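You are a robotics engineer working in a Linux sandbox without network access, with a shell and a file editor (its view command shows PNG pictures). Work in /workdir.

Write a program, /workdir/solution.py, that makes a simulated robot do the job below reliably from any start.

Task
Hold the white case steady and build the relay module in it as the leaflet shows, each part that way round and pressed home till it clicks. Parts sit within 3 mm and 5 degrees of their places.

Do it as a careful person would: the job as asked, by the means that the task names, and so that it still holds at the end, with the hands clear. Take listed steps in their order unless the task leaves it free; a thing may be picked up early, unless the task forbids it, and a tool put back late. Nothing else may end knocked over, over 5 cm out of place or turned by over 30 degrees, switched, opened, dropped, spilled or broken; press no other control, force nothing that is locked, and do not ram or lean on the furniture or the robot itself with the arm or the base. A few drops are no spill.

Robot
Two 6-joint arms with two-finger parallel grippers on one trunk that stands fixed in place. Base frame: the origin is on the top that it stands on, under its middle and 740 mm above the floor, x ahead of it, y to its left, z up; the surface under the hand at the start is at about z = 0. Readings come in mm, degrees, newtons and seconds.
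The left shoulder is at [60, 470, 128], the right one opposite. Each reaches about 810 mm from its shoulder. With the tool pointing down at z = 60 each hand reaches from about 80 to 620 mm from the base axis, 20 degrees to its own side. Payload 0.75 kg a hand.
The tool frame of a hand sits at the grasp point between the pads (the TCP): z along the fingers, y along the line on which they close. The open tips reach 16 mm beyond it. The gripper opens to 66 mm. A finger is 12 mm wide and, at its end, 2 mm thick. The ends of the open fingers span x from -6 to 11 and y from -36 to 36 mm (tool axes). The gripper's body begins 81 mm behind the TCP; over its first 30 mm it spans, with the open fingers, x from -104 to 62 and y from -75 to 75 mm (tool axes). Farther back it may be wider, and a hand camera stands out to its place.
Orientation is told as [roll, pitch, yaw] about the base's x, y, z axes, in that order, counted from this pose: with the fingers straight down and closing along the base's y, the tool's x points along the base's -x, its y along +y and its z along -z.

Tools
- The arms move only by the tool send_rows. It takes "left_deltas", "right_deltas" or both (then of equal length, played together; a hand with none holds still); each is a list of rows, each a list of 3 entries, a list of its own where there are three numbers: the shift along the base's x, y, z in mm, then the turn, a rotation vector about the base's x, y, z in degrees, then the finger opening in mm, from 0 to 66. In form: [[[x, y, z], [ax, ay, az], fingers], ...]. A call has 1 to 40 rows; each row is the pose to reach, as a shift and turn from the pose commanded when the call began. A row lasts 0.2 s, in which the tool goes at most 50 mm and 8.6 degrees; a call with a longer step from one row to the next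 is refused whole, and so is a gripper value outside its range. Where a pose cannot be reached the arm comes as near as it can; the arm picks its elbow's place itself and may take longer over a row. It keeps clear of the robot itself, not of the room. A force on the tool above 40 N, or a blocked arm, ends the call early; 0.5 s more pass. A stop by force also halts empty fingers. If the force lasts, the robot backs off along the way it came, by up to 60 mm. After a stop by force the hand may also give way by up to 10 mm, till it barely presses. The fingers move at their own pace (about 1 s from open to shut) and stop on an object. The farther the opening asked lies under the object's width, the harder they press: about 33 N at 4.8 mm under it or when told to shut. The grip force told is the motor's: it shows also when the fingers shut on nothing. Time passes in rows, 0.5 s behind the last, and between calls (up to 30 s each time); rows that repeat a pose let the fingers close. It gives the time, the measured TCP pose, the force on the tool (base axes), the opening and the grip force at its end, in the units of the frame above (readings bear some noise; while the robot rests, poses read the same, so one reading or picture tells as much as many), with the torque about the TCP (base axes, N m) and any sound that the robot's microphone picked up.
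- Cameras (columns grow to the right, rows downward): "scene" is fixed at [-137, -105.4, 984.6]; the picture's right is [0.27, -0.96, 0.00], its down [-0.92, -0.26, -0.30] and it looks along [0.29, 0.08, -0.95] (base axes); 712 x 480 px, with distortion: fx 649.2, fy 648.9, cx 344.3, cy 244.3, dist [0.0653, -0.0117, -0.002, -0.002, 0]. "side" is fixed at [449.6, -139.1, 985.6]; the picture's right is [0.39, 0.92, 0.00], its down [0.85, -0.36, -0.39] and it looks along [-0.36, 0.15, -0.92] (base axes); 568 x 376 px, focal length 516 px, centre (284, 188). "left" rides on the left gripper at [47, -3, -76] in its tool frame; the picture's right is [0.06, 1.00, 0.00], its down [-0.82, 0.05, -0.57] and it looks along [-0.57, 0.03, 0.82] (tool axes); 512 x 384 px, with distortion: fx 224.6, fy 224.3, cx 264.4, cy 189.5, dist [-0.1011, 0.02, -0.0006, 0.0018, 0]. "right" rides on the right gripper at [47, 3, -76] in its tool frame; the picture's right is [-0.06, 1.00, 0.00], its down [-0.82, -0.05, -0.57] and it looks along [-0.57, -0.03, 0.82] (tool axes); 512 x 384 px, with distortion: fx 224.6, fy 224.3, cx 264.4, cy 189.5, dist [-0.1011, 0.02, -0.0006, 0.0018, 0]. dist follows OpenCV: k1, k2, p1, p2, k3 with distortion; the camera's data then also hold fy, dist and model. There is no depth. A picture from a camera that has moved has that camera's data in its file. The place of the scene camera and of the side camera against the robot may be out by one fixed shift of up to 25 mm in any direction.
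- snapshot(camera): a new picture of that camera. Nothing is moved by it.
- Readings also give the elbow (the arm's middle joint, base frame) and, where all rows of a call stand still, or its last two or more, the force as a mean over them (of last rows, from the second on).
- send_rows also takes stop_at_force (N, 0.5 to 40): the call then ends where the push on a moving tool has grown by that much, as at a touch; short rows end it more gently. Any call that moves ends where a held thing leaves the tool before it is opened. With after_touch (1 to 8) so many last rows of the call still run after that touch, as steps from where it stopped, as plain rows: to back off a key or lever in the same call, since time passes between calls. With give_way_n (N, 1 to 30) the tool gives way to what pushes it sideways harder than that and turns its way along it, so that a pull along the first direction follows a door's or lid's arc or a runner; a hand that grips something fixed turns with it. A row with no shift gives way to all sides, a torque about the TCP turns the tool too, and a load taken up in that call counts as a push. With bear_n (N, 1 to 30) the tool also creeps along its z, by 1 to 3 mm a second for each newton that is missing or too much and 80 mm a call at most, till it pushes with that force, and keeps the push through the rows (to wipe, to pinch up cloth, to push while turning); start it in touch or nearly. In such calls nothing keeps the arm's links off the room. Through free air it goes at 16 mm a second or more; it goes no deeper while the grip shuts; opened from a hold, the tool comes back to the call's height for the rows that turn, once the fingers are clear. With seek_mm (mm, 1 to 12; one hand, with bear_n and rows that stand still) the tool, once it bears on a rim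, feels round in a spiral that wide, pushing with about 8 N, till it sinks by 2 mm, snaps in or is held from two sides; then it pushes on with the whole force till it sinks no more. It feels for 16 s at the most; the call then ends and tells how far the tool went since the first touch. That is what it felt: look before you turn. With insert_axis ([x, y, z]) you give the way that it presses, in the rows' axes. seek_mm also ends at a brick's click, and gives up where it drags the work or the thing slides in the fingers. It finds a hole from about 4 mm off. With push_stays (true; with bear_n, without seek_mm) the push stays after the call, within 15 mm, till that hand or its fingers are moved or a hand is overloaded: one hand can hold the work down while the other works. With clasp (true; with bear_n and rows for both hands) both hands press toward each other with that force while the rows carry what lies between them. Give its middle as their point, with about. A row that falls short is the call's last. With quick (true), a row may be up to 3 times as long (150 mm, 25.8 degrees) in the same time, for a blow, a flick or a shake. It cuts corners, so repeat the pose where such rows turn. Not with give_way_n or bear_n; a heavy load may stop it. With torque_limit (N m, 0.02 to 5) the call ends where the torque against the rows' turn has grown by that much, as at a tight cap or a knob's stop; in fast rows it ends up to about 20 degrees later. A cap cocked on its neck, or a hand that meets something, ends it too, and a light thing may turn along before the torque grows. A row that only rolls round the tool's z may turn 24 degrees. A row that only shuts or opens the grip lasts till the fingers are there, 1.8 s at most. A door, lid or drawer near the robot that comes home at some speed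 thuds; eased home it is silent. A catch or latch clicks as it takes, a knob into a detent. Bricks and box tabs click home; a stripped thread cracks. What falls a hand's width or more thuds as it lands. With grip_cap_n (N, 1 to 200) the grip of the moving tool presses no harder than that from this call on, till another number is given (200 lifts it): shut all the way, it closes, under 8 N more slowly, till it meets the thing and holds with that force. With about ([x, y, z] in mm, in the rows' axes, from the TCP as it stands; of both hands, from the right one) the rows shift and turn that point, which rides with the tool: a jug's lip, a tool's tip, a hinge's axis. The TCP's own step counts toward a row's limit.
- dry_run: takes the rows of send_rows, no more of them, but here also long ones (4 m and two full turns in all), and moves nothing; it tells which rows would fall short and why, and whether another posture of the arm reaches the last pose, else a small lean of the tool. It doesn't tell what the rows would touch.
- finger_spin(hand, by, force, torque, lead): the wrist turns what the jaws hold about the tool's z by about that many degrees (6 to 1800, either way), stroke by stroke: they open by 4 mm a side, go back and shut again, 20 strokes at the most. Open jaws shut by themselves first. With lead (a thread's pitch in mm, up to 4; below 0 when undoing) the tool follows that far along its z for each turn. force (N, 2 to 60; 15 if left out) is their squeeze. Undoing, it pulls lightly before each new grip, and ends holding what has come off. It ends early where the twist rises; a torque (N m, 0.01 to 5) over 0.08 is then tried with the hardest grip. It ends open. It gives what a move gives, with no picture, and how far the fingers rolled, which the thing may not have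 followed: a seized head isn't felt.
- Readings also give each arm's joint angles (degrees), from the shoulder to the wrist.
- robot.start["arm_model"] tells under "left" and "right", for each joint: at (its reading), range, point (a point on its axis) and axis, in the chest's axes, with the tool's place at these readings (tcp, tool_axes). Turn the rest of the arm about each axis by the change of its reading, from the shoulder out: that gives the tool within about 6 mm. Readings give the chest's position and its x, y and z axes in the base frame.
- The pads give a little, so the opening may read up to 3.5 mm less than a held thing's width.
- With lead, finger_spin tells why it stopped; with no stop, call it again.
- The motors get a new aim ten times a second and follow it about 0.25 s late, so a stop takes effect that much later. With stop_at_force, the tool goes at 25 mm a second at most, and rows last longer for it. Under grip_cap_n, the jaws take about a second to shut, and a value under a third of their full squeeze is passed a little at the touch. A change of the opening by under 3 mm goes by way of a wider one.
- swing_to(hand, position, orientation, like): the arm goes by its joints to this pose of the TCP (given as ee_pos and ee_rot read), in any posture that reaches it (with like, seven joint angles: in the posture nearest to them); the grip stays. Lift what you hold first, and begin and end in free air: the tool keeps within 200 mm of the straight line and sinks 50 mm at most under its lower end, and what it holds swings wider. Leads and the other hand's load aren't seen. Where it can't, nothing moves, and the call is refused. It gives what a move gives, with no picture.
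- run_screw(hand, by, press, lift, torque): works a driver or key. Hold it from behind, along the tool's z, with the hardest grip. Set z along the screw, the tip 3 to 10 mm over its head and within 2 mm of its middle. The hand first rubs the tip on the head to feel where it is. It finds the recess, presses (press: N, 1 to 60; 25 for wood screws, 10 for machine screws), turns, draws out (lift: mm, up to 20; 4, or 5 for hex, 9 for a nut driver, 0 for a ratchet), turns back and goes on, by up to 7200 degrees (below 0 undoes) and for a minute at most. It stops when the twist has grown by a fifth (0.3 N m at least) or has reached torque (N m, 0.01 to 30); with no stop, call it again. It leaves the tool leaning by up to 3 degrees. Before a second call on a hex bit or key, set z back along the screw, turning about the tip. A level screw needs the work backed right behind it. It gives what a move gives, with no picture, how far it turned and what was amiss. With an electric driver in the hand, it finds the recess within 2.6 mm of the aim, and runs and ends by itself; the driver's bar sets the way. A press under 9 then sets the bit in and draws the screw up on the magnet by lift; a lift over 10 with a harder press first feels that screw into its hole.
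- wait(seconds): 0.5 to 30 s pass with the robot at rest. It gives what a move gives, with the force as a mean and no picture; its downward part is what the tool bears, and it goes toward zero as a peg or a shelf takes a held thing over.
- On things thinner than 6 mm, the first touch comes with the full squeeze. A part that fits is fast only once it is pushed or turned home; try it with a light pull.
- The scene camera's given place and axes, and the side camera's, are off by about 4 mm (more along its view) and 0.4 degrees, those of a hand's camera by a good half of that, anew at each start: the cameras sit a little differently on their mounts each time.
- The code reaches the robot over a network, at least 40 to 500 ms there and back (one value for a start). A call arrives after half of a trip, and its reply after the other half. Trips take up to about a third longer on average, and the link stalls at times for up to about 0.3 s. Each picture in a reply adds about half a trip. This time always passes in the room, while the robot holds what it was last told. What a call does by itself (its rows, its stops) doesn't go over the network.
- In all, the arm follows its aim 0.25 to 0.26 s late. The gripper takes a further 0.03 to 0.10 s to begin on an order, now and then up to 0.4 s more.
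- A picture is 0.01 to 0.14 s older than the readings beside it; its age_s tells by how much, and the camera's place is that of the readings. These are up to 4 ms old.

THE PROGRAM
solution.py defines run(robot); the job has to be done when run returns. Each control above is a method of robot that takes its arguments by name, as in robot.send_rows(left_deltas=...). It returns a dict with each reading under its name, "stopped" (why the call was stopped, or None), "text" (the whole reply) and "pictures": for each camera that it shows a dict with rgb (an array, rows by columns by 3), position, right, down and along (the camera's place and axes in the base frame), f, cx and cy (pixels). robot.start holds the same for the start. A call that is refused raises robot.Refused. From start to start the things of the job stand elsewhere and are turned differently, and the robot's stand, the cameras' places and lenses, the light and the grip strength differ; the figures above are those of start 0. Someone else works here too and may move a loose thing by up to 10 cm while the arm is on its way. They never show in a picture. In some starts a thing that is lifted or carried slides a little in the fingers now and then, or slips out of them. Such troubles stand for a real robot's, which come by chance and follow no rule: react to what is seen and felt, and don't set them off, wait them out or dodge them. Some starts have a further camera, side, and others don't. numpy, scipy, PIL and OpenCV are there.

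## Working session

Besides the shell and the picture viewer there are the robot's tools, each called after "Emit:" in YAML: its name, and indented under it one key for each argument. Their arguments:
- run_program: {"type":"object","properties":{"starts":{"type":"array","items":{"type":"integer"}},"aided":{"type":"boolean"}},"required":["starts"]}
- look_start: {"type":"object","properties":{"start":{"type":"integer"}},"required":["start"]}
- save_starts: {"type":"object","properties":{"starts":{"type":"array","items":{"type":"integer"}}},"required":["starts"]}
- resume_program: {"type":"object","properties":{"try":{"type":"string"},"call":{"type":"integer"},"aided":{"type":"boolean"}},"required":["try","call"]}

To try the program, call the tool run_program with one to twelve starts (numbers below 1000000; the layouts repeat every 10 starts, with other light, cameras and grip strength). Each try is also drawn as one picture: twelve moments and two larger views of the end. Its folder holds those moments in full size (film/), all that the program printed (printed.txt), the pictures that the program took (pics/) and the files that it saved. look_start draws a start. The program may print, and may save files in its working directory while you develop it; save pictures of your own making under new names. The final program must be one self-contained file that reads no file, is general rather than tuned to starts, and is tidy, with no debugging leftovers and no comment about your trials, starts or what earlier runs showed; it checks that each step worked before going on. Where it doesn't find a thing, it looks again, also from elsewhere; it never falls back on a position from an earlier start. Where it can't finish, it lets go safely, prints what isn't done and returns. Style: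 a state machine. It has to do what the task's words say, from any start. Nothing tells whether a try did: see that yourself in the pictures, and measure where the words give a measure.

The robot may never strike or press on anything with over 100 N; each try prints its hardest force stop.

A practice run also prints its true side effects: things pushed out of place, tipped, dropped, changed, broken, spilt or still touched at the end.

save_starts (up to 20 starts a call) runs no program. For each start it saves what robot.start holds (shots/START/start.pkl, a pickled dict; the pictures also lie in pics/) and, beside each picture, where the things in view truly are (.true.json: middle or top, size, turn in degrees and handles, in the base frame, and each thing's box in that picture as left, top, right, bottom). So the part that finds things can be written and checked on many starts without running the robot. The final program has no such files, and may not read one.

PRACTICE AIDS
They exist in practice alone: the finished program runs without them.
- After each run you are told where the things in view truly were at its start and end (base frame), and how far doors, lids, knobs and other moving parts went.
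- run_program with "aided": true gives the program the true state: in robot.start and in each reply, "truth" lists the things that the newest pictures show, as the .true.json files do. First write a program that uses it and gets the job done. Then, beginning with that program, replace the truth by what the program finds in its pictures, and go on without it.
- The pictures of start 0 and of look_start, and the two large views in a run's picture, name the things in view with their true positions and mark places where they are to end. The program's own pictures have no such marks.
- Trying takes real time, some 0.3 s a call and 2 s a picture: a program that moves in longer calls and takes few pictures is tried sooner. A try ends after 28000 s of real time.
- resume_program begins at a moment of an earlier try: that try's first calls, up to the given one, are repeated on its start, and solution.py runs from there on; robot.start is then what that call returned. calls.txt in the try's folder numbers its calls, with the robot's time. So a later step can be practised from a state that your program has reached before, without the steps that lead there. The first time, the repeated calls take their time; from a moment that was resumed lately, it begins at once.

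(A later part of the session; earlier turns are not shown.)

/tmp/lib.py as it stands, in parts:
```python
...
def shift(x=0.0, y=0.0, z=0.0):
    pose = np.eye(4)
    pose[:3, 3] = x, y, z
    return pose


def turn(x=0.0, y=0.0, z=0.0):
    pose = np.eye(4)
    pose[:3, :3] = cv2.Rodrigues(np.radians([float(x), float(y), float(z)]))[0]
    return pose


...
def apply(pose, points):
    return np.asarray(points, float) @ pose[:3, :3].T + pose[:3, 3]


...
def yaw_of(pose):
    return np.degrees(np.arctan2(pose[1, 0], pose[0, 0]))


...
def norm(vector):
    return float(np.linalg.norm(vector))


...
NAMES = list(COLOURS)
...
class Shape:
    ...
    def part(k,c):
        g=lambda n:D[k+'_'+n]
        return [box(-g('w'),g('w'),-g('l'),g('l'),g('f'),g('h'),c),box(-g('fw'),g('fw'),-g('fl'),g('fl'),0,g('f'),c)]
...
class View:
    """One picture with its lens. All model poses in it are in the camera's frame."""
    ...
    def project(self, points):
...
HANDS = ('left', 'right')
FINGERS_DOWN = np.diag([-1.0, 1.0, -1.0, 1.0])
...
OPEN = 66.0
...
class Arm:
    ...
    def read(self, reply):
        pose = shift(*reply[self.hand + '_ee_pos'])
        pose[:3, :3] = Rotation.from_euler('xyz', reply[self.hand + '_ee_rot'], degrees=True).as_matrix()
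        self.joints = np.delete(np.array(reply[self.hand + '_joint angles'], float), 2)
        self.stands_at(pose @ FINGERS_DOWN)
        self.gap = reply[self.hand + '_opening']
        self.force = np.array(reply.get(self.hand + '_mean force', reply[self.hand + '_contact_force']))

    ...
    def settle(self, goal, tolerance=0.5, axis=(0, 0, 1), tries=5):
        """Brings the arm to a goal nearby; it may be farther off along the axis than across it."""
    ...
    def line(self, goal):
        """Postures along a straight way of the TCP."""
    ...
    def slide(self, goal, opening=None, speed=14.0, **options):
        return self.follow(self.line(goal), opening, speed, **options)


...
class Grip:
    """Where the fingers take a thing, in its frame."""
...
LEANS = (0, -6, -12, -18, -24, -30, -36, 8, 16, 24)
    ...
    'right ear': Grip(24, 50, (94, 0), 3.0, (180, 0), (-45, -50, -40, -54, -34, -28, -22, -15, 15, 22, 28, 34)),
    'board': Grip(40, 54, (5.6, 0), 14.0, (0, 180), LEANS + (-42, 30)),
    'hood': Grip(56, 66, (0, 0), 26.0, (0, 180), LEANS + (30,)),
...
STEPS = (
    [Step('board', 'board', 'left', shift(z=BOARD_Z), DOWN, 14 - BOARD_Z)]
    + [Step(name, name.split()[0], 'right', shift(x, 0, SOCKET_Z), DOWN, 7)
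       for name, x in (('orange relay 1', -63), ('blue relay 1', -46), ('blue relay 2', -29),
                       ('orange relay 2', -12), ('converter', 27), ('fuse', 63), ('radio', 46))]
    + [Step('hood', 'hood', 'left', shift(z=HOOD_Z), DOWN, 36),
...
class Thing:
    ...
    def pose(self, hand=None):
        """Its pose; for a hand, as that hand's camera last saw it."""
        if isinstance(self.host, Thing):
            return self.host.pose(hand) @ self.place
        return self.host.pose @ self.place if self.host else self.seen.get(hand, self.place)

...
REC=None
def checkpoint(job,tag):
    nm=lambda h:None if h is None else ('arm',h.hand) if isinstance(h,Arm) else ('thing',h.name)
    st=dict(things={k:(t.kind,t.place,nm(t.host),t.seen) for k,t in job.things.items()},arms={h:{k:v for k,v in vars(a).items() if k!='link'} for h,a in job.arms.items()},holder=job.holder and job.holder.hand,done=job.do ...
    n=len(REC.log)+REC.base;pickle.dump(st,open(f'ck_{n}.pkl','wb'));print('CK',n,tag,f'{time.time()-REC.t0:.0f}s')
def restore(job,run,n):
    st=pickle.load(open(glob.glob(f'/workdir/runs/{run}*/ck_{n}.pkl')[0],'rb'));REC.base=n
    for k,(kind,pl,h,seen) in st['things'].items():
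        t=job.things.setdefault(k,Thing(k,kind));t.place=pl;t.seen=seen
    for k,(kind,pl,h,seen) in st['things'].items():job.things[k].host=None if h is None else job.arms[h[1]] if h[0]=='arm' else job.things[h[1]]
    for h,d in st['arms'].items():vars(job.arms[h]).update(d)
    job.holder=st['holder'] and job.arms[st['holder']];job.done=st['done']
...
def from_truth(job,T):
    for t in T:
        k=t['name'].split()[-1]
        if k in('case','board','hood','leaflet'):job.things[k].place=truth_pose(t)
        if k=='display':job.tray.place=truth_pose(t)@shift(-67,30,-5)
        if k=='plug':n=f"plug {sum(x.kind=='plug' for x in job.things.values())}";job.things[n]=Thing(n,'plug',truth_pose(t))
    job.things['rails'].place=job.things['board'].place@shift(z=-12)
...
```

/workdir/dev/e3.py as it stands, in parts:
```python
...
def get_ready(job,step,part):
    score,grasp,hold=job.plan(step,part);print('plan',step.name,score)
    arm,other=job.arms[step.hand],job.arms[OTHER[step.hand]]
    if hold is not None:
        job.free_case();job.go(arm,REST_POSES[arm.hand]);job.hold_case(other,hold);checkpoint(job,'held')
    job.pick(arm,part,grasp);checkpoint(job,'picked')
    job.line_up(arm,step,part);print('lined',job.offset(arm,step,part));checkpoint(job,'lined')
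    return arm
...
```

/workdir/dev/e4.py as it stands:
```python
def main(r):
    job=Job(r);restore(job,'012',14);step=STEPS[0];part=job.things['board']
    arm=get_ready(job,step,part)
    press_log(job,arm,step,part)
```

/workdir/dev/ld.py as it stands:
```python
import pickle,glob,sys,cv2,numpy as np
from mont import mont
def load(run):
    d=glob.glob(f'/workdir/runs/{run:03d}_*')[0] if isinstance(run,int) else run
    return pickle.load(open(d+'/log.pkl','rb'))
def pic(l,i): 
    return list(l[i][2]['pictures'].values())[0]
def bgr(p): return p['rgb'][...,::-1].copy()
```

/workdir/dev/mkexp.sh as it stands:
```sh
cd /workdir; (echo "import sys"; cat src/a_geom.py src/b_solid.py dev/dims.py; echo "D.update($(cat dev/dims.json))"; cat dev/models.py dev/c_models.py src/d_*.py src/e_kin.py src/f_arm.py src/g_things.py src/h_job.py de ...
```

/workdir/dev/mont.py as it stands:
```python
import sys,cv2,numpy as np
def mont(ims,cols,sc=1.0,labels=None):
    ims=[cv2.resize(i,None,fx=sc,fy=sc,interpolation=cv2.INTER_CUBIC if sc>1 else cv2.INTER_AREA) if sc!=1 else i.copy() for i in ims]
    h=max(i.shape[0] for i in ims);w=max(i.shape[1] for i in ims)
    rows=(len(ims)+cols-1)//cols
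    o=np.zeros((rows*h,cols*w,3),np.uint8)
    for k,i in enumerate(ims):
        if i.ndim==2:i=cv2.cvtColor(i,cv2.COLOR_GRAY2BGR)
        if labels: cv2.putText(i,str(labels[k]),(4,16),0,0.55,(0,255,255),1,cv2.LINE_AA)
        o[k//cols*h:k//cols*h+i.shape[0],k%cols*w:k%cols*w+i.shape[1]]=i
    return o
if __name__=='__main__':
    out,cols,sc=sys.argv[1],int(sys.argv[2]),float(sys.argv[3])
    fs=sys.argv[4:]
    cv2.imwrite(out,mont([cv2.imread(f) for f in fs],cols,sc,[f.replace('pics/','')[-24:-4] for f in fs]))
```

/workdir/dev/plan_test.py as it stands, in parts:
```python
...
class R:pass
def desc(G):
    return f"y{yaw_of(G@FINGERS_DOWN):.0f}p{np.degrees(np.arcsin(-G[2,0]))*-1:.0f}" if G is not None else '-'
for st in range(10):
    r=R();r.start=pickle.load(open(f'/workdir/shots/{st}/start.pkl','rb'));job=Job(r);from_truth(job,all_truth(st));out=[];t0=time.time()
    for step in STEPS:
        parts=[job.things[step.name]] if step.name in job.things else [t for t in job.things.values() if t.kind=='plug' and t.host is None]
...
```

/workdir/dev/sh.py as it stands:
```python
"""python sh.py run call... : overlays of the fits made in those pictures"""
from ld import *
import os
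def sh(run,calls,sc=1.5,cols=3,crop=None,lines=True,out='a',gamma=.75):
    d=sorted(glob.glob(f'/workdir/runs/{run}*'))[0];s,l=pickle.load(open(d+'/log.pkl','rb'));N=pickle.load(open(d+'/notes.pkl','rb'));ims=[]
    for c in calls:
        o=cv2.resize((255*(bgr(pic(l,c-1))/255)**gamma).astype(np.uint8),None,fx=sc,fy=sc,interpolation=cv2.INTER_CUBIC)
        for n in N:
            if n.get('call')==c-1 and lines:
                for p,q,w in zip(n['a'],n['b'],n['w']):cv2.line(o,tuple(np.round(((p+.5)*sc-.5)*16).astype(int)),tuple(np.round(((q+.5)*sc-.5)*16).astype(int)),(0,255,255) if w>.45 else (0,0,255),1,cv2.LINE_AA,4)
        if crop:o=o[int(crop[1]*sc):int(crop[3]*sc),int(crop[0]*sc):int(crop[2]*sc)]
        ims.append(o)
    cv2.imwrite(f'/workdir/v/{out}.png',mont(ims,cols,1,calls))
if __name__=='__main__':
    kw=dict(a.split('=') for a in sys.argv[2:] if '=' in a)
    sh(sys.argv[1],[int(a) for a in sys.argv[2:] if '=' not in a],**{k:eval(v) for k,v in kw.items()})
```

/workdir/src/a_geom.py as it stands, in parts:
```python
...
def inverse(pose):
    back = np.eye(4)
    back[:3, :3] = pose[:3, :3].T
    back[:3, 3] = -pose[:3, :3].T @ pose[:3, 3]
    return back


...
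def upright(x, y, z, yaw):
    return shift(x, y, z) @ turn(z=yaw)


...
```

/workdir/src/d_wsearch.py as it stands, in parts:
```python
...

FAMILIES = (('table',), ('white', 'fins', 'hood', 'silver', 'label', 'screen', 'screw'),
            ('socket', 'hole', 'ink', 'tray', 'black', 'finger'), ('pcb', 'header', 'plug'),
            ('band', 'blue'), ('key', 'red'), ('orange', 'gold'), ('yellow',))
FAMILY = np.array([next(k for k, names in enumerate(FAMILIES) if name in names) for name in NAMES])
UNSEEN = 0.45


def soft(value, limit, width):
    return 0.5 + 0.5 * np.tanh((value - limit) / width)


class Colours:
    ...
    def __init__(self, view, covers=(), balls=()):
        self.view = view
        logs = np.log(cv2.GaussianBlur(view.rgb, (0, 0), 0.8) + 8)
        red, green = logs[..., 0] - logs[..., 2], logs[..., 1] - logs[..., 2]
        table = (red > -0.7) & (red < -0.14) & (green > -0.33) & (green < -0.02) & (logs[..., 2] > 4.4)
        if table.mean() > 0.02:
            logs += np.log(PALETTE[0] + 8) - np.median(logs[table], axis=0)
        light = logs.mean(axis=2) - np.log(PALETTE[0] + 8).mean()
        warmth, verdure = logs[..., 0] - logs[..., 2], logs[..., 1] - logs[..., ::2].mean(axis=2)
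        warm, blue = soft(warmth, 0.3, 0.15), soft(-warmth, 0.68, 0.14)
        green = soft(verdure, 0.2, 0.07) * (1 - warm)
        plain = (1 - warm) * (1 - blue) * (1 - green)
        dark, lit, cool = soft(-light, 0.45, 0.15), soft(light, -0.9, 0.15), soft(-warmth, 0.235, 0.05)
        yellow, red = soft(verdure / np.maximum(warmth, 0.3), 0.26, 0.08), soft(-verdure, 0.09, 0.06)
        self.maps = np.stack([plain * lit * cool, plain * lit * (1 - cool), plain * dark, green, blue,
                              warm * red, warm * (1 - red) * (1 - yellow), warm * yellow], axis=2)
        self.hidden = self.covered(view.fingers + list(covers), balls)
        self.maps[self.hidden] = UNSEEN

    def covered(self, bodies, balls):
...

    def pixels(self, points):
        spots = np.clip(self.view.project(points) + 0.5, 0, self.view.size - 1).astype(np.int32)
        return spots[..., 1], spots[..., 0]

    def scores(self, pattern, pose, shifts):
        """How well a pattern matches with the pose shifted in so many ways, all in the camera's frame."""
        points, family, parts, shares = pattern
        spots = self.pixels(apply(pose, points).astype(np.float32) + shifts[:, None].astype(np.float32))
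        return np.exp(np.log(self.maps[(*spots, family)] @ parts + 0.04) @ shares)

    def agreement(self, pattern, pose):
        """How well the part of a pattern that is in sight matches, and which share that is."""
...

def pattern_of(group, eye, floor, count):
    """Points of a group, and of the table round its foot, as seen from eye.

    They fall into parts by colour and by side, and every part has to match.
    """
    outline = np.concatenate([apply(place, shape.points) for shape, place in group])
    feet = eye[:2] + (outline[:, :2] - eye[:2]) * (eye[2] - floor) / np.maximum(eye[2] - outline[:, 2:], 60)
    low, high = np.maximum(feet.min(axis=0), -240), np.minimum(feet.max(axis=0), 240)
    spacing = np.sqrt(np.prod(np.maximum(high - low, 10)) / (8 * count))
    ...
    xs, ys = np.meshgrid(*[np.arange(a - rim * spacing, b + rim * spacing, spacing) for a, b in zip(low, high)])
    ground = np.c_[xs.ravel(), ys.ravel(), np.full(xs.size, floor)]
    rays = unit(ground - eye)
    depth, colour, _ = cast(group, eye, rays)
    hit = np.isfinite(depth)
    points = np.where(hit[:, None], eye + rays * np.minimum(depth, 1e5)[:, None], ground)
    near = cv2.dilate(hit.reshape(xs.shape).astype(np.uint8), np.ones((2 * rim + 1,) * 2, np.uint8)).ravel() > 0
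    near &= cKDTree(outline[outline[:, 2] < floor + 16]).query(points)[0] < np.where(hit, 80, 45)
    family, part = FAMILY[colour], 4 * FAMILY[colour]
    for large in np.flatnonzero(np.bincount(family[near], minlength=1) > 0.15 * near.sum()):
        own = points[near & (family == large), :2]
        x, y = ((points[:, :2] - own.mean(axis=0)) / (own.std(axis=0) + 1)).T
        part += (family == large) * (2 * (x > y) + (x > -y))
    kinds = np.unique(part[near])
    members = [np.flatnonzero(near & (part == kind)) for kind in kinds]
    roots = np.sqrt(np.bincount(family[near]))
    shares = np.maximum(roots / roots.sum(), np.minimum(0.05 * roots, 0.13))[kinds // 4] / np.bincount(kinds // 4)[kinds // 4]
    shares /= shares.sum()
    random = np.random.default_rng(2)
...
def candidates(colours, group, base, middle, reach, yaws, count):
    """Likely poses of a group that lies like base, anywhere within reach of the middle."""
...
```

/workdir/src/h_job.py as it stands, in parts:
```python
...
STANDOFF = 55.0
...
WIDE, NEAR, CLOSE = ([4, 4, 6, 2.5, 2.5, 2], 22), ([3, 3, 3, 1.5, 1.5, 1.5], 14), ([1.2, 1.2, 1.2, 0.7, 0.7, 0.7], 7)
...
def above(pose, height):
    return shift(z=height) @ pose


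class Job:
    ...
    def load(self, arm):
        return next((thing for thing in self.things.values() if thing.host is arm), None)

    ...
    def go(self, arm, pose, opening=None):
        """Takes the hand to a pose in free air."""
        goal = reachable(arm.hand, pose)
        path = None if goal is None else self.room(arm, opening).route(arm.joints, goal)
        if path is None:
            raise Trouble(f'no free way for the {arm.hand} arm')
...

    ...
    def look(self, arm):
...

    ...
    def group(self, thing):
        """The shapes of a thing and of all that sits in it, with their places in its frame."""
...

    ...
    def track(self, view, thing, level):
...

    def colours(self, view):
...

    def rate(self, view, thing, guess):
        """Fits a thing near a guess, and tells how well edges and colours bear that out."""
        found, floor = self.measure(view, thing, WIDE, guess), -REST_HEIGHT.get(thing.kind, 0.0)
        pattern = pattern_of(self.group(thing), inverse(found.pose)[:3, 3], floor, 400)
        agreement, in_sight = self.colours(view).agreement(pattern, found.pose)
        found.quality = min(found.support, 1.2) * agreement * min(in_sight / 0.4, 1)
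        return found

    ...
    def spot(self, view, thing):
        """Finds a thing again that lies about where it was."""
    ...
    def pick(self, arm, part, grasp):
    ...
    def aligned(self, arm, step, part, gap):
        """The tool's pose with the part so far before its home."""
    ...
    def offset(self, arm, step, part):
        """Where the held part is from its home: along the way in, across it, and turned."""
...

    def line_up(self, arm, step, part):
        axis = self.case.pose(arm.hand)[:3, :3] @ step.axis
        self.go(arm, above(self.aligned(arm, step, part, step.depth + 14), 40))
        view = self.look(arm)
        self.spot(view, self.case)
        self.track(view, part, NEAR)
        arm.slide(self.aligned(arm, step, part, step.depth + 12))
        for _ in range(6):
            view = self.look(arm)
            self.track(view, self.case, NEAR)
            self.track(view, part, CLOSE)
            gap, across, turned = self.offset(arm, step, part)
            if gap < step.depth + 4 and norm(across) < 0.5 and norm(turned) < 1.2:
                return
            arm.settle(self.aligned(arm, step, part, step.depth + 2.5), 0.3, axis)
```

Emit:
resume_program:
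  try: "012_start16"
  call: 14
  aided: true

```text
start 16: the program ran to its end; ended at 42 s after 14 calls; force stops 0; side effects: rm case is still touched; rm board is still touched; picture: runs/014_start16/film.png
truly, at the start (base frame, mm): white module case middle [187.0, 30.0, 7.0], turned -67.0 degrees; green relay board middle [-15.0, 231.0, 28.0], turned -110.0 degrees; orange relay middle [266.0, -163.0, 21.0], turned -88.0 degrees; blue relay middle [269.0, -259.0, 21.0], turned -88.0 degrees; blue relay middle [267.0, -211.0, 21.0], turned -88.0 degrees; orange relay middle [270.0, -307.0, 21.0], turned -88.0 degrees; silver converter module middle [207.0, -205.0, 20.0], turned -88.0 degrees; red radio module middle [206.0, -161.0, 22.0], turned -88.0 degrees; yellow fuse middle [208.0, -243.0, 19.0], turned -88.0 degrees; grey module hood middle [196.0, 259.0, 24.0], turned -121.0 degrees; black display middle [210.0, -303.0, 15.0], turned -88.0 degrees; green terminal plug middle [89.0, -126.0, 7.0], turned -95.0 degrees; green terminal plug middle [42.0, -226.0, 7.0], turned -57.0 degrees; green terminal plug middle [7.0, -300.0, 7.0], turned 81.0 degrees; green terminal plug middle [-43.0, -245.0, 7.0], turned 82.0 degrees; leaflet middle [445.0, -12.0, 133.0], turned -97.0 degrees
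truly, at the end (base frame, mm): white module case middle [186.0, 29.0, 7.0], turned -67.0 degrees; green relay board middle [195.0, 47.0, 77.0], turned -69.0 degrees; orange relay middle [266.0, -163.0, 21.0], turned -88.0 degrees; blue relay middle [269.0, -259.0, 21.0], turned -88.0 degrees; blue relay middle [267.0, -211.0, 21.0], turned -88.0 degrees; orange relay middle [270.0, -307.0, 21.0], turned -88.0 degrees; silver converter module middle [207.0, -205.0, 20.0], turned -88.0 degrees; red radio module middle [206.0, -161.0, 22.0], turned -88.0 degrees; yellow fuse middle [208.0, -243.0, 19.0], turned -88.0 degrees; grey module hood middle [196.0, 259.0, 24.0], turned -121.0 degrees; black display middle [210.0, -303.0, 15.0], turned -88.0 degrees; green terminal plug middle [89.0, -126.0, 7.0], turned -95.0 degrees; green terminal plug middle [42.0, -226.0, 7.0], turned -57.0 degrees; green terminal plug middle [7.0, -300.0, 7.0], turned 81.0 degrees; green terminal plug middle [-43.0, -245.0, 7.0], turned 82.0 degrees; parts holder middle [240.0, -236.0, 6.0], turned -88.0 degrees
plan board 21.304470287507435
   see 2 board sup 0.82 n 625 [-3.9  1.6  3.8 -0.2 -3.7  0.3] tilt 3.7 z 15.9
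      rate 0.65 at [-33. 212.] -108
   see 2 board sup 0.33 n 656 [ 4.9 -0.7 -2.1 -1.8  0.6  0.4] tilt 1.9 z 9.9
      rate 0.19 at [-34. 203.] 73
   see 4 board sup 0.76 n 486 [-2.2 -1.9 -0.5 -0.6 -0.2  0.1] tilt 4.0 z 15.3
   see 9 board sup 0.73 n 390 [-1.6 -0.7 -0.1  0.2 -0.  -0. ] tilt 4.0 z 15.1
   see 12 board sup 0.75 n 390 [ 0.1  0.  -0.1 -0.  -0.   0. ] tilt 4.0 z 68.0
CK 26 picked 17s
   see 14 case sup 0.23 n 57 [ 1.9 -4.5 -1.   0.9 -2.  -0.4] tilt 2.2 z -1.0
      rate 0.02 at [225. -26.] 19
   see 14 case sup 0.11 n 59 [ 2.7  2.  -2.2  0.4 -0.6 -0.6] tilt 0.7 z -2.2
      rate 0.01 at [183.  41.] -20
Traceback (most recent call last):
  File "solution.py", line 1426, in main
    arm=get_ready(job,step,part)
  File "solution.py", line 1413, in get_ready
    job.line_up(arm,step,part);print('lined',job.offset(arm,step,part));checkpoint(job,'lined')
    ~~~~~~~~~~~^^^^^^^^^^^^^^^
  File "solution.py", line 1333, in line_up
    self.spot(view, self.case)
    ~~~~~~~~~^^^^^^^^^^^^^^^^^
  File "solution.py", line 1219, in spot
    raise Trouble(f'the {thing.name} is not where it was')
<run_path>.Trouble: the case is not where it was
```

```bash
cd /workdir/dev; python sh.py 014 2 4 9 12 14 sc=1.25 cols=3
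```

```text
(no output)
```

View /workdir/v/a.png

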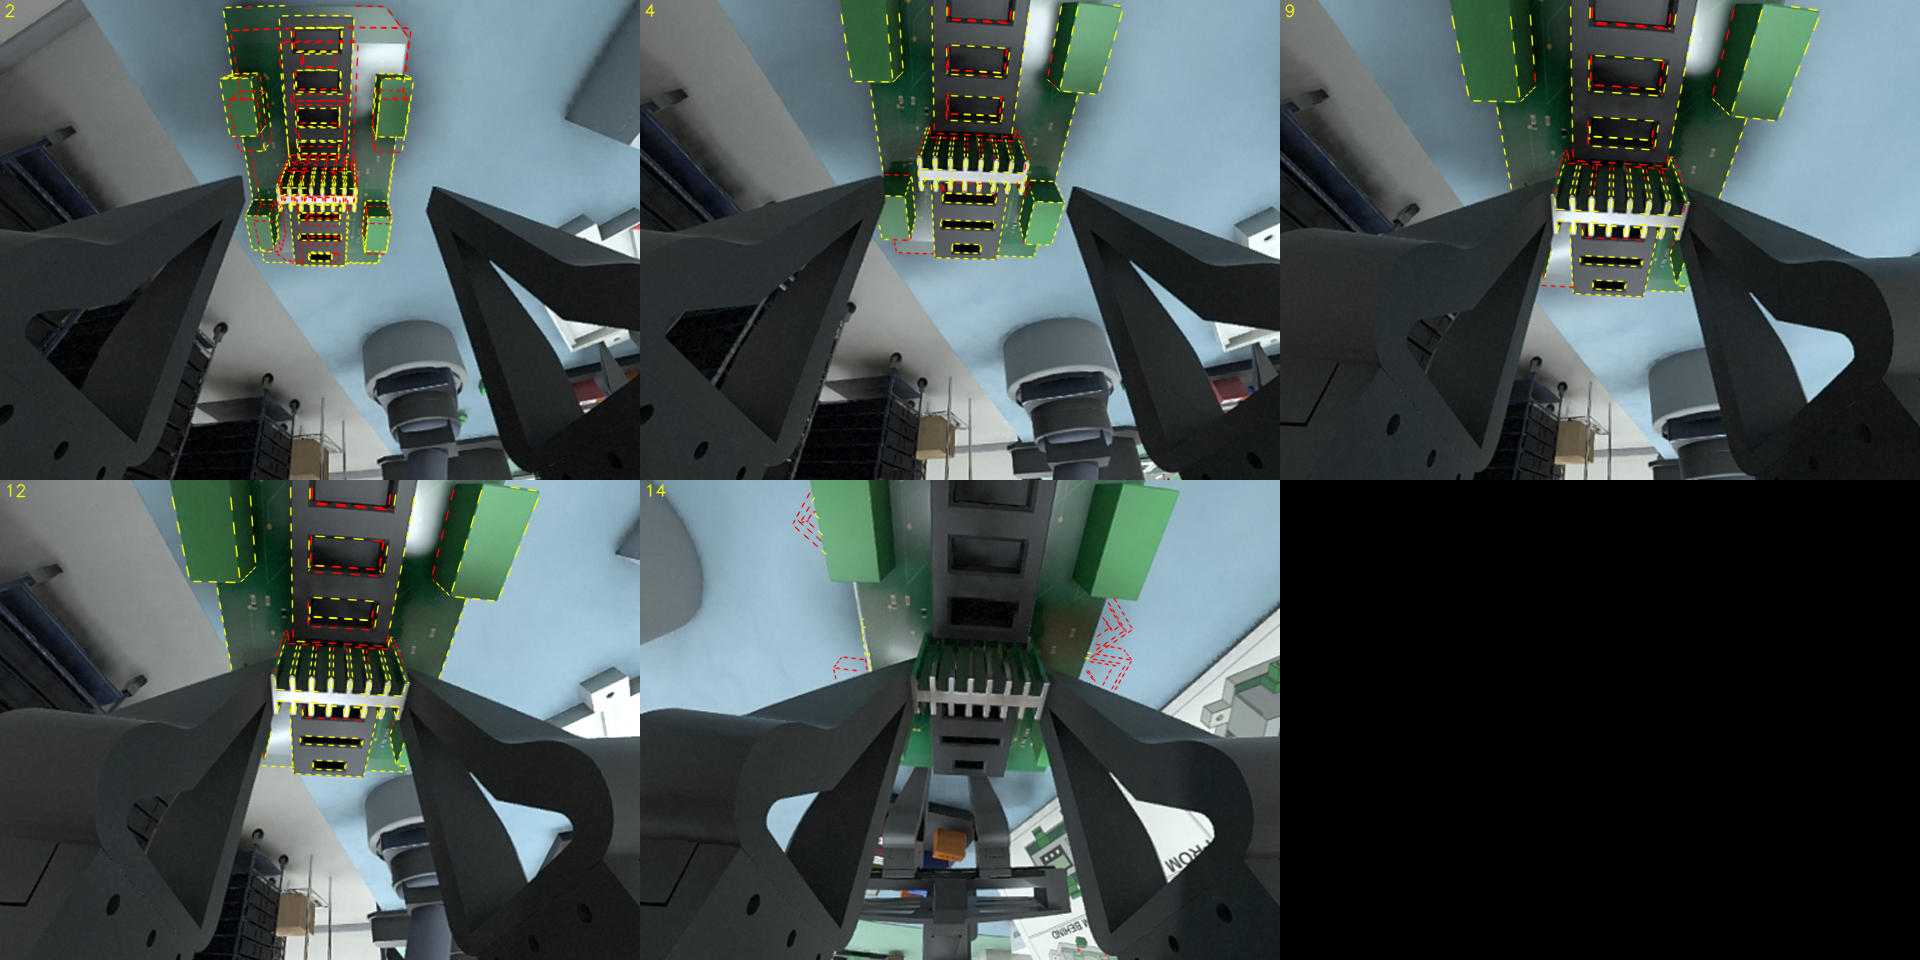

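```bash
cd /workdir
python - <<'EOF'
p='src/g_things.py';s=open(p).read()
s=s.replace("'board': Grip(40, 54, (5.6, 0), 14.0, (0, 180), LEANS + (-42, 30)),","'board': Grip(14, 30, (5.6, 0), 14.0, (90, -90), LEANS + (30,)),");open(p,'w').write(s)
p='src/h_job.py';s=open(p).read()
i=s.index("    def line_up(")
s=s[:i]+'''    def rehearse(self, arm, step, grasp):
        """Sights the case with the empty hand, from where it will hold the part."""
        before = shift(*-step.axis * (step.depth + 3)) @ step.home @ grasp
        self.go(arm, above(self.case.pose(arm.hand) @ before, STANDOFF), OPEN)
        self.spot(self.look(arm), self.case)
        for height in (20, 8):
            arm.slide(above(self.case.pose(arm.hand) @ before, height))
            self.track(self.look(arm), self.case, NEAR)

    def line_up(self, arm, step, part):
        axis = self.case.pose(arm.hand)[:3, :3] @ step.axis
        self.go(arm, above(self.aligned(arm, step, part, step.depth + 14), 40))
        arm.slide(self.aligned(arm, step, part, step.depth + 8))
        arm.settle(self.aligned(arm, step, part, step.depth + 5), 0.5, axis)
        for _ in range(6):
            view = self.look(arm)
            self.track(view, part, CLOSE)
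            self.track(view, self.case, CLOSE)
            gap, across, turned = self.offset(arm, step, part)
            print('  offset', round(gap, 1), across, turned)
            if gap < step.depth + 4 and norm(across) < 0.5 and norm(turned) < 0.8:
                return
            arm.settle(self.aligned(arm, step, part, step.depth + 2.5), 0.3, axis)
'''
open(p,'w').write(s)
p='dev/e3.py';s=open(p).read()
s=s.replace("    job.pick(arm,part,grasp);","    job.rehearse(arm,step,grasp);checkpoint(job,'rehearsed')\n    job.pick(arm,part,grasp);").replace("print('plan',step.name,score)","print('plan',step.name,score,desc(grasp),desc(hold))")
s+='''def desc(G):
    return f"y{yaw_of(G@FINGERS_DOWN):.0f}p{np.degrees(np.arcsin(G[:3,2]@(turn(z=yaw_of(G@FINGERS_DOWN))[:3,0])))*-1:.0f}" if G is not None else '-'
'''
open(p,'w').write(s)
p='dev/plan_test.py';s=open(p).read()
s=s.replace("""f"y{yaw_of(G@FINGERS_DOWN):.0f}p{np.degrees(np.arcsin(-G[2,0]))*-1:.0f}" if""","""f"y{yaw_of(G@FINGERS_DOWN):.0f}p{np.degrees(np.arcsin(G[:3,2]@(turn(z=yaw_of(G@FINGERS_DOWN))[:3,0])))*-1:.0f}" if""").replace("for step in STEPS:","for step in STEPS[:int(sys.argv[1])]:");open(p,'w').write(s)
EOF
cd dev; OUT=/tmp/lib.py sh mkexp.sh; python plan_test.py 1; sh mkexp.sh dev/e3.py dev/e4.py
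```

```text
0 boa 18 y90p-30 Hy0p28 2s
1 boa 14 y90p-6 Hy180p-50 1s
2 boa 18 y-90p-30 Hy0p28 2s
3 boa 18 y90p-30 Hy0p28 1s
4 boa 18 y90p-30 Hy180p-45 1s
5 boa 15 y90p-30 Hy0p28 2s
6 boa 18 y90p-30 Hy0p28 2s
7 boa 11 y-90p-36 Hy180p-34 1s
8 boa 18 y90p-30 Hy0p28 2s
9 boa 15 y90p-30 Hy180p-45 1s
```

```bash
cd /workdir; sh dev/mkexp.sh dev/e3.py
```

```text
(no output)
```

Emit:
run_program:
  starts: [16]
  aided: true

```text
start 16: the program ran to its end; ended at 16 s after 9 calls; force stops 0; side effects: none; picture: runs/015_start16/film.png
truly, at the start (base frame, mm): white module case middle [187.0, 30.0, 7.0], turned -67.0 degrees; green relay board middle [-15.0, 231.0, 28.0], turned -110.0 degrees; orange relay middle [266.0, -163.0, 21.0], turned -88.0 degrees; blue relay middle [269.0, -259.0, 21.0], turned -88.0 degrees; blue relay middle [267.0, -211.0, 21.0], turned -88.0 degrees; orange relay middle [270.0, -307.0, 21.0], turned -88.0 degrees; silver converter module middle [207.0, -205.0, 20.0], turned -88.0 degrees; red radio module middle [206.0, -161.0, 22.0], turned -88.0 degrees; yellow fuse middle [208.0, -243.0, 19.0], turned -88.0 degrees; grey module hood middle [196.0, 259.0, 24.0], turned -121.0 degrees; black display middle [210.0, -303.0, 15.0], turned -88.0 degrees; green terminal plug middle [89.0, -126.0, 7.0], turned -95.0 degrees; green terminal plug middle [42.0, -226.0, 7.0], turned -57.0 degrees; green terminal plug middle [7.0, -300.0, 7.0], turned 81.0 degrees; green terminal plug middle [-43.0, -245.0, 7.0], turned 82.0 degrees; leaflet middle [445.0, -12.0, 133.0], turned -97.0 degrees
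truly, at the end (base frame, mm): white module case middle [187.0, 30.0, 7.0], turned -67.0 degrees; green relay board middle [-15.0, 231.0, 28.0], turned -110.0 degrees; orange relay middle [266.0, -163.0, 21.0], turned -88.0 degrees; blue relay middle [269.0, -259.0, 21.0], turned -88.0 degrees; blue relay middle [267.0, -211.0, 21.0], turned -88.0 degrees; orange relay middle [270.0, -307.0, 21.0], turned -88.0 degrees; silver converter module middle [207.0, -205.0, 20.0], turned -88.0 degrees; red radio module middle [206.0, -161.0, 22.0], turned -88.0 degrees; yellow fuse middle [208.0, -243.0, 19.0], turned -88.0 degrees; grey module hood middle [196.0, 259.0, 24.0], turned -121.0 degrees; black display middle [210.0, -303.0, 15.0], turned -88.0 degrees; green terminal plug middle [89.0, -126.0, 7.0], turned -95.0 degrees; green terminal plug middle [42.0, -226.0, 7.0], turned -57.0 degrees; green terminal plug middle [7.0, -300.0, 7.0], turned 81.0 degrees; green terminal plug middle [-43.0, -245.0, 7.0], turned 82.0 degrees; parts holder middle [240.0, -236.0, 6.0], turned -88.0 degrees
True [-2.18 -0.74  1.52  0.03  0.02  0.15]
True [-0.21 -1.6  -3.5   0.06 -0.02 -0.07]
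CK 4 rest 4s
plan board 18.0 y90p-30 y0p28
   see 7 case sup 0.63 n 340 [ 5.7 -3.7 -0.2 -1.4 -1.   8.3] tilt 1.7 z -0.2
      rate 0.42 at [195.   5.] -68
   see 7 case sup 0.28 n 358 [ 4.7 -0.2 -0.1 -0.9  2.   6.5] tilt 2.1 z -0.1
      rate 0.16 at [196.   6.] 103
   see 9 case sup 0.41 n 247 [ 4.9  1.  -0.1 -0.3  0.8 -0. ] tilt 1.8 z -0.2
Traceback (most recent call last):
  File "solution.py", line 1419, in get_ready
    job.free_case();job.go(arm,REST_POSES[arm.hand]);job.hold_case(other,hold);checkpoint(job,'held')
                                                     ~~~~~~~~~~~~~^^^^^^^^^^^^
  File "solution.py", line 1295, in hold_case
    self.reach_for(arm, self.case, grip, hold)
    ~~~~~~~~~~~~~~^^^^^^^^^^^^^^^^^^^^^^^^^^^^
  File "solution.py", line 1282, in reach_for
    self.track(self.look(arm), root, NEAR)
    ~~~~~~~~~~^^^^^^^^^^^^^^^^^^^^^^^^^^^^
  File "solution.py", line 1188, in track
    raise Trouble(f'the {thing.name} is not where it was')
<run_path>.Trouble: the case is not where it was
```

```bash
cd /workdir/dev; python sh.py 015 7 9 sc=1.6 cols=2
```

```text
(no output)
```

View /workdir/v/a.png

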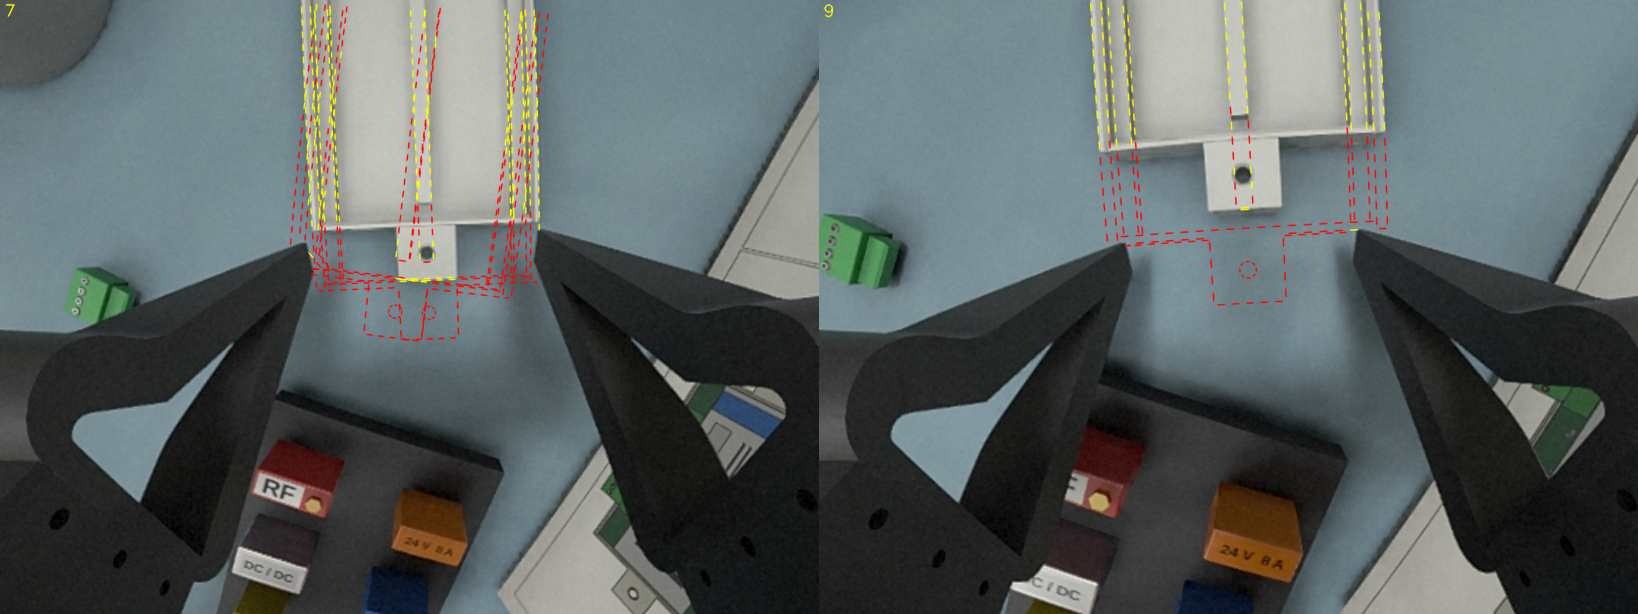

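```bash
cd /workdir; python - <<'EOF'
p='src/d_wsearch.py';s=open(p).read()
i=s.index("    def pixels(self");j=s.index("def pattern_of")
s=s[:i]+'''    def scores(self, pattern, pose, shifts=np.zeros((1, 3))):
        """How well a pattern matches where it is in sight, for each shift of a pose in the camera's frame."""
        points, family, parts, shares = pattern
        spots = self.view.project(apply(pose, points) + shifts[:, None])
        spots = np.clip(spots + 0.5, 0, self.view.size - 1).astype(np.int32)
        values = self.maps[spots[..., 1], spots[..., 0], family]
        in_sight = (values >= 0).astype(np.float32) @ parts
        matches, weights = np.maximum(values, 0) @ parts / (in_sight + 1e-6), in_sight * shares
        return np.exp(((np.log(matches + 0.04) * weights).sum(axis=1) - 0.07) / (weights.sum(axis=1) + 0.06))


'''+s[j:]
s=s.replace("""        self.hidden = self.covered(view.fingers + list(covers), balls)
        self.maps[self.hidden] = UNSEEN
""","""        self.maps[self.covered(view.fingers + list(covers), balls)] = -1
""").replace("UNSEEN = 0.45\n","")
open(p,'w').write(s)
p='src/h_job.py';s=open(p).read()
s=s.replace("""        agreement, in_sight = self.colours(view).agreement(pattern, found.pose)
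        found.quality = min(found.support, 1.2) * agreement * min(in_sight / 0.4, 1)
""","""        found.quality = min(found.support, 1.2) * self.colours(view).scores(pattern, found.pose)[0]
""")
open(p,'w').write(s)
EOF
cat > dev/replay.py <<'EOF'
"""offline: job+view at a snapshot call of a run"""
import pickle,glob,json,time,sys
exec(open('/tmp/lib.py').read())
import __main__
from mont import mont
import builtins
class Fake:
    def __init__(s,start):s.start=start;s.Refused=Exception;s.log=[];s.notes=[];s.base=0;s.t0=time.time()
def at(run,call,ck=None,truth=False):
    global REC
    d=sorted(glob.glob(f'/workdir/runs/{run}*'))[0];s,l=pickle.load(open(d+'/log.pkl','rb'));REC=r=Fake(s);job=Job(r)
    if ck:restore(job,*ck)
    if truth:from_truth(job,s['truth'])
    for n,k,rep in l[:call]:
        if 'left_ee_pos' in rep:
            for a in job.arms.values():a.read(rep)
    r.snapshot=lambda camera:l[call-1][2]
    cam=l[call-1][1]['camera']
    return job,(job.look(job.arms[cam]) if cam in HANDS else View(l[call-1][2]['pictures'][cam]))
def draw(view,fits,sc=1.5,gamma=.75):
    o=cv2.resize((255*(view.rgb[...,::-1]/255)**gamma).astype(np.uint8),None,fx=sc,fy=sc,interpolation=cv2.INTER_CUBIC)
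    for f in fits:
        e=f.edges
        if e is None:continue
        a=view.project(apply(f.pose,e.points-e.halves*.5));b=view.project(apply(f.pose,e.points+e.halves*.5))
        for p,q,w in zip(a,b,e.weight):cv2.line(o,tuple(np.round(((p+.5)*sc-.5)*16).astype(int)),tuple(np.round(((q+.5)*sc-.5)*16).astype(int)),(0,255,255) if w>.45 else (0,0,255),1,cv2.LINE_AA,4)
    return o
EOF
cd dev; OUT=/tmp/lib.py sh mkexp.sh; cat > t.py <<'EOF'
exec(open('replay.py').read())
for c in(7,9):
    job,v=at('015',c,('015',4));t0=time.time();job.spot(v,job.case);print(time.time()-t0)
EOF
python t.py;  python search_test.py 0 1 2 3 4 8 9
```

```text
   see 0 case sup 0.14 n 352 [-3.6  0.3  1.8  1.7  1.5 -2.6] tilt 2.3 z 1.8
      rate 0.10 at [187.  12.] -36
   see 0 case sup 0.15 n 341 [-4.2 -0.4  2.8  0.   2.   2.1] tilt 2.0 z 2.8
      rate 0.09 at [197.  16.] -99Traceback (most recent call last):
  File "/workdir/dev/t.py", line 3, in <module>
    job,v=at('015',c,('015',4));t0=time.time();job.spot(v,job.case);print(time.time()-t0)
                                               ~~~~~~~~^^^^^^^^^^^^
  File "<string>", line 1207, in spot
Trouble: the case is not where it was
Traceback (most recent call last):
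  File "/workdir/dev/search_test.py", line 20, in <module>
    th=job.things[k];P=th.pose();G=[(m.shape,inverse(P)@m.pose()) for m in job.members(th)]
                                                                           ^^^^^^^^^^^
AttributeError: 'Job' object has no attribute 'members'
```

```bash
cd /workdir/dev; sed -i 's/G=\[(m.shape,inverse(P)@m.pose()) for m in job.members(th)\]/G=job.group(th)/' search_test.py; cat > t.py <<'EOF'
exec(open('replay.py').read())
cols=np.array([(178,154,122),(230,230,230),(20,20,20),(40,200,40),(255,30,30),(0,0,255),(0,140,255),(0,255,255)],np.float32)
job,v=at('015',7,('015',4));C=job.colours(v);G=job.group(job.case)
c=candidates(C,G,np.eye(4),(187,30),45,np.arange(0,360,12.),3);print([(s,p[:2,3],yaw_of(p)) for s,p in c])
o=np.clip(np.maximum(C.maps,0)@cols,0,255).astype(np.uint8);P=inverse(v.pose)@upright(187,30,0,-67)
pt=pattern_of(G,inverse(P)[:3,3],0,240);print(C.scores(pt,P),pt[3])
for p,f in zip(v.project(apply(P,pt[0])),pt[1]):cv2.circle(o,(int(p[0]),int(p[1])),2,[(255,0,0),(0,128,0),(0,0,0),0,0,(0,0,255)][f],-1)
cv2.imwrite('/workdir/v/a.png',o)
EOF
python t.py
```

```text
[(0.7379777859718916, array([189.4,   9.6]), np.float64(-33.60000000000001)), (0.6815337702070661, array([196.6,  12. ]), np.float64(-100.8)), (0.6460852016877708, array([191.8, -18. ]), np.float64(88.0))]
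[0.78] [0.07 0.07 0.07 0.07 0.13 0.13 0.13 0.13 0.11 0.11]
```

View /workdir/v/a.png

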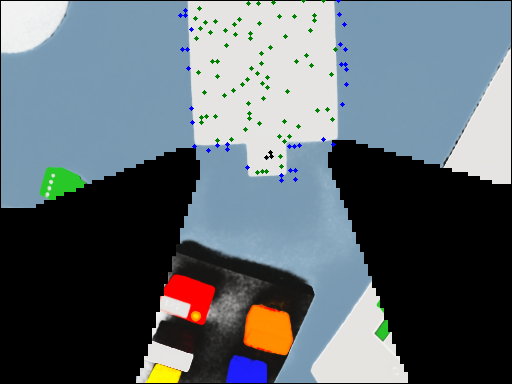

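```bash
cd /workdir; python - <<'EOF'
p='src/d_wsearch.py';s=open(p).read()
i=s.index("FAMILIES = ");j=s.index("def soft")
s=s[:i]+'''FAMILIES = (('table',), ('white', 'fins', 'hood', 'silver', 'label', 'screen'), ('socket', 'tray', 'black'),
            ('pcb', 'header', 'plug'), ('band', 'blue'), ('key', 'red'), ('orange',), ('yellow',))
FAMILY = np.array([next((k for k, names in enumerate(FAMILIES) if name in names), -1) for name in NAMES])


'''+s[j:]
s=s.replace("""        self.maps[self.covered(""","""        self.maps[..., 5] = cv2.dilate(self.maps[..., 5], np.ones((5, 5), np.uint8))
        self.maps[self.covered(""")
s=s.replace("""    family, part = FAMILY[colour], 4 * FAMILY[colour]
""","""    family, part = FAMILY[colour], 4 * FAMILY[colour]
    near &= family >= 0
""")
open(p,'w').write(s)
EOF
cd dev; OUT=/tmp/lib.py sh mkexp.sh; cat > t.py <<'EOF'
exec(open('replay.py').read())
for c in(7,9):
    job,v=at('015',c,('015',4));t0=time.time();job.spot(v,job.case);print(time.time()-t0)
EOF
python t.py;  python search_test.py 0 1 2 3 4 8 9
```

```text
   see 0 case sup 0.92 n 294 [-0.9  0.7  0.3 -1.4  0.7 -0.5] tilt 1.6 z 0.3
      rate 0.76 at [186.  29.] -68
   see 0 case sup 0.14 n 360 [ 1.1  1.2 -8.8  0.8 -0.9 -1.2] tilt 1.2 z -8.8
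      rate 0.11 at [186.  15.] -38
0.45421838760375977
   see 0 case sup 0.76 n 186 [-3.1 10.8  3.2 -0.3  3.4 -9. ] tilt 3.4 z 3.2
      rate 0.60 at [186.  30.] -67
   see 0 case sup 0.12 n 173 [ 4.3  4.1 -7.1  1.   1.   0.6] tilt 1.4 z -7.1
      rate 0.08 at [206.  29.] 46
0.31764721870422363
0 scene case 0.93/0.65 5,-18,-0 | boar 0.81/0.80 7,-21,178 | hood 0.82/0.65 7,-20,-1 | tray 0.91/0.47 5,-18,-0 | leaf 0.83/0.67 10,-18,0 4.2s
0 side case 0.90/0.66 -3,-16,-0 | boar 0.80/0.76 -1,-17,179 | hood 0.67/0.67 97,-630,169 | tray 0.84/0.60 -4,-18,-0 | leaf 0.78/0.70 -36,-28,14 3.1s
1 scene case 0.92/0.75 -23,-9,1 | boar 0.83/0.77 -27,-8,1 | hood 0.89/0.66 -28,-9,-0 | tray 0.89/0.40 -25,-7,2 | leaf 0.86/0.68 -25,-4,1 2.8s
1 side case 0.88/0.87 -25,-3,-180 | boar 0.76/0.54 -31,11,-179 | hood 0.81/0.81 -181,-202,17 | tray 0.85/0.59 -21,-4,1 | leaf 0.81/0.67 -17,-81,-1 2.7s
2 scene case 0.92/0.72 -5,-16,2 | boar 0.72/0.57 -6,-14,-0 | hood 0.88/0.78 -19,-25,16 | tray 0.87/0.51 -4,-15,1 | leaf 0.87/0.79 -7,-24,0 2.8s
2 side case 0.91/0.71 -1,-8,0 | boar 0.64/0.59 -29,-634,-161 | hood 0.84/0.82 -299,-429,155 | tray 0.88/0.48 -0,-15,1 | leaf 0.66/0.64 -35,-124,-0 2.7s
3 scene case 0.89/0.64 20,14,-1 | boar 0.76/0.75 19,15,-1 | hood 0.81/0.58 20,15,0 | tray 0.90/0.34 22,12,-2 | leaf 0.90/0.72 27,10,-1 3.0s
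3 side case 0.92/0.72 10,8,0 | boar 0.53/0.53 -37,-259,41 | hood 0.86/0.86 -259,-50,34 | tray 0.88/0.41 11,10,0 | leaf 0.66/0.63 56,-72,18 2.6s
4 scene case 0.89/0.76 -6,4,0 | boar 0.85/0.83 -10,5,-1 | hood 0.71/0.63 138,-177,7 | tray 0.91/0.52 -8,0,1 | leaf 0.86/0.77 -1,-2,-1 2.9s
4 side case 0.86/0.73 0,6,3 | boar 0.66/0.63 234,-4,-63 | hood 0.78/0.73 -95,-324,44 | tray 0.88/0.64 -5,5,1 | leaf 0.87/0.80 2,34,-3 2.5s
8 scene case 0.91/0.90 -14,13,0 | boar 0.63/0.59 249,-602,26 | hood 0.75/0.63 -86,-226,144 | tray 0.82/0.67 -18,17,-0 | leaf 0.86/0.78 -17,3,-2 2.8s
8 side case 0.91/0.70 0,21,-0 | boar 0.77/0.76 -1,19,-176 | hood 0.87/0.66 -2,19,1 | tray 0.88/0.45 -2,22,1 | leaf 0.84/0.74 0,21,1 2.8s
9 scene case 0.88/0.76 -24,7,0 | boar 0.85/0.80 -24,7,0 | hood 0.83/0.74 -25,3,1 | tray 0.89/0.66 -25,9,-1 | leaf 0.78/0.73 81,-111,-62 3.0s
9 side case 0.79/0.73 -30,27,-0 | boar 0.62/0.55 -85,-193,52 | hood 0.82/0.74 -363,-136,174 | tray 0.85/0.51 -21,17,1 | leaf 0.73/0.69 -20,-62,-0 2.8s
```

```bash
cd /workdir; sed -i "s/restore(job,'012',14)/restore(job,'015',4)/" dev/e4.py; sh dev/mkexp.sh dev/e3.py dev/e4.py
```

```text
(no output)
```

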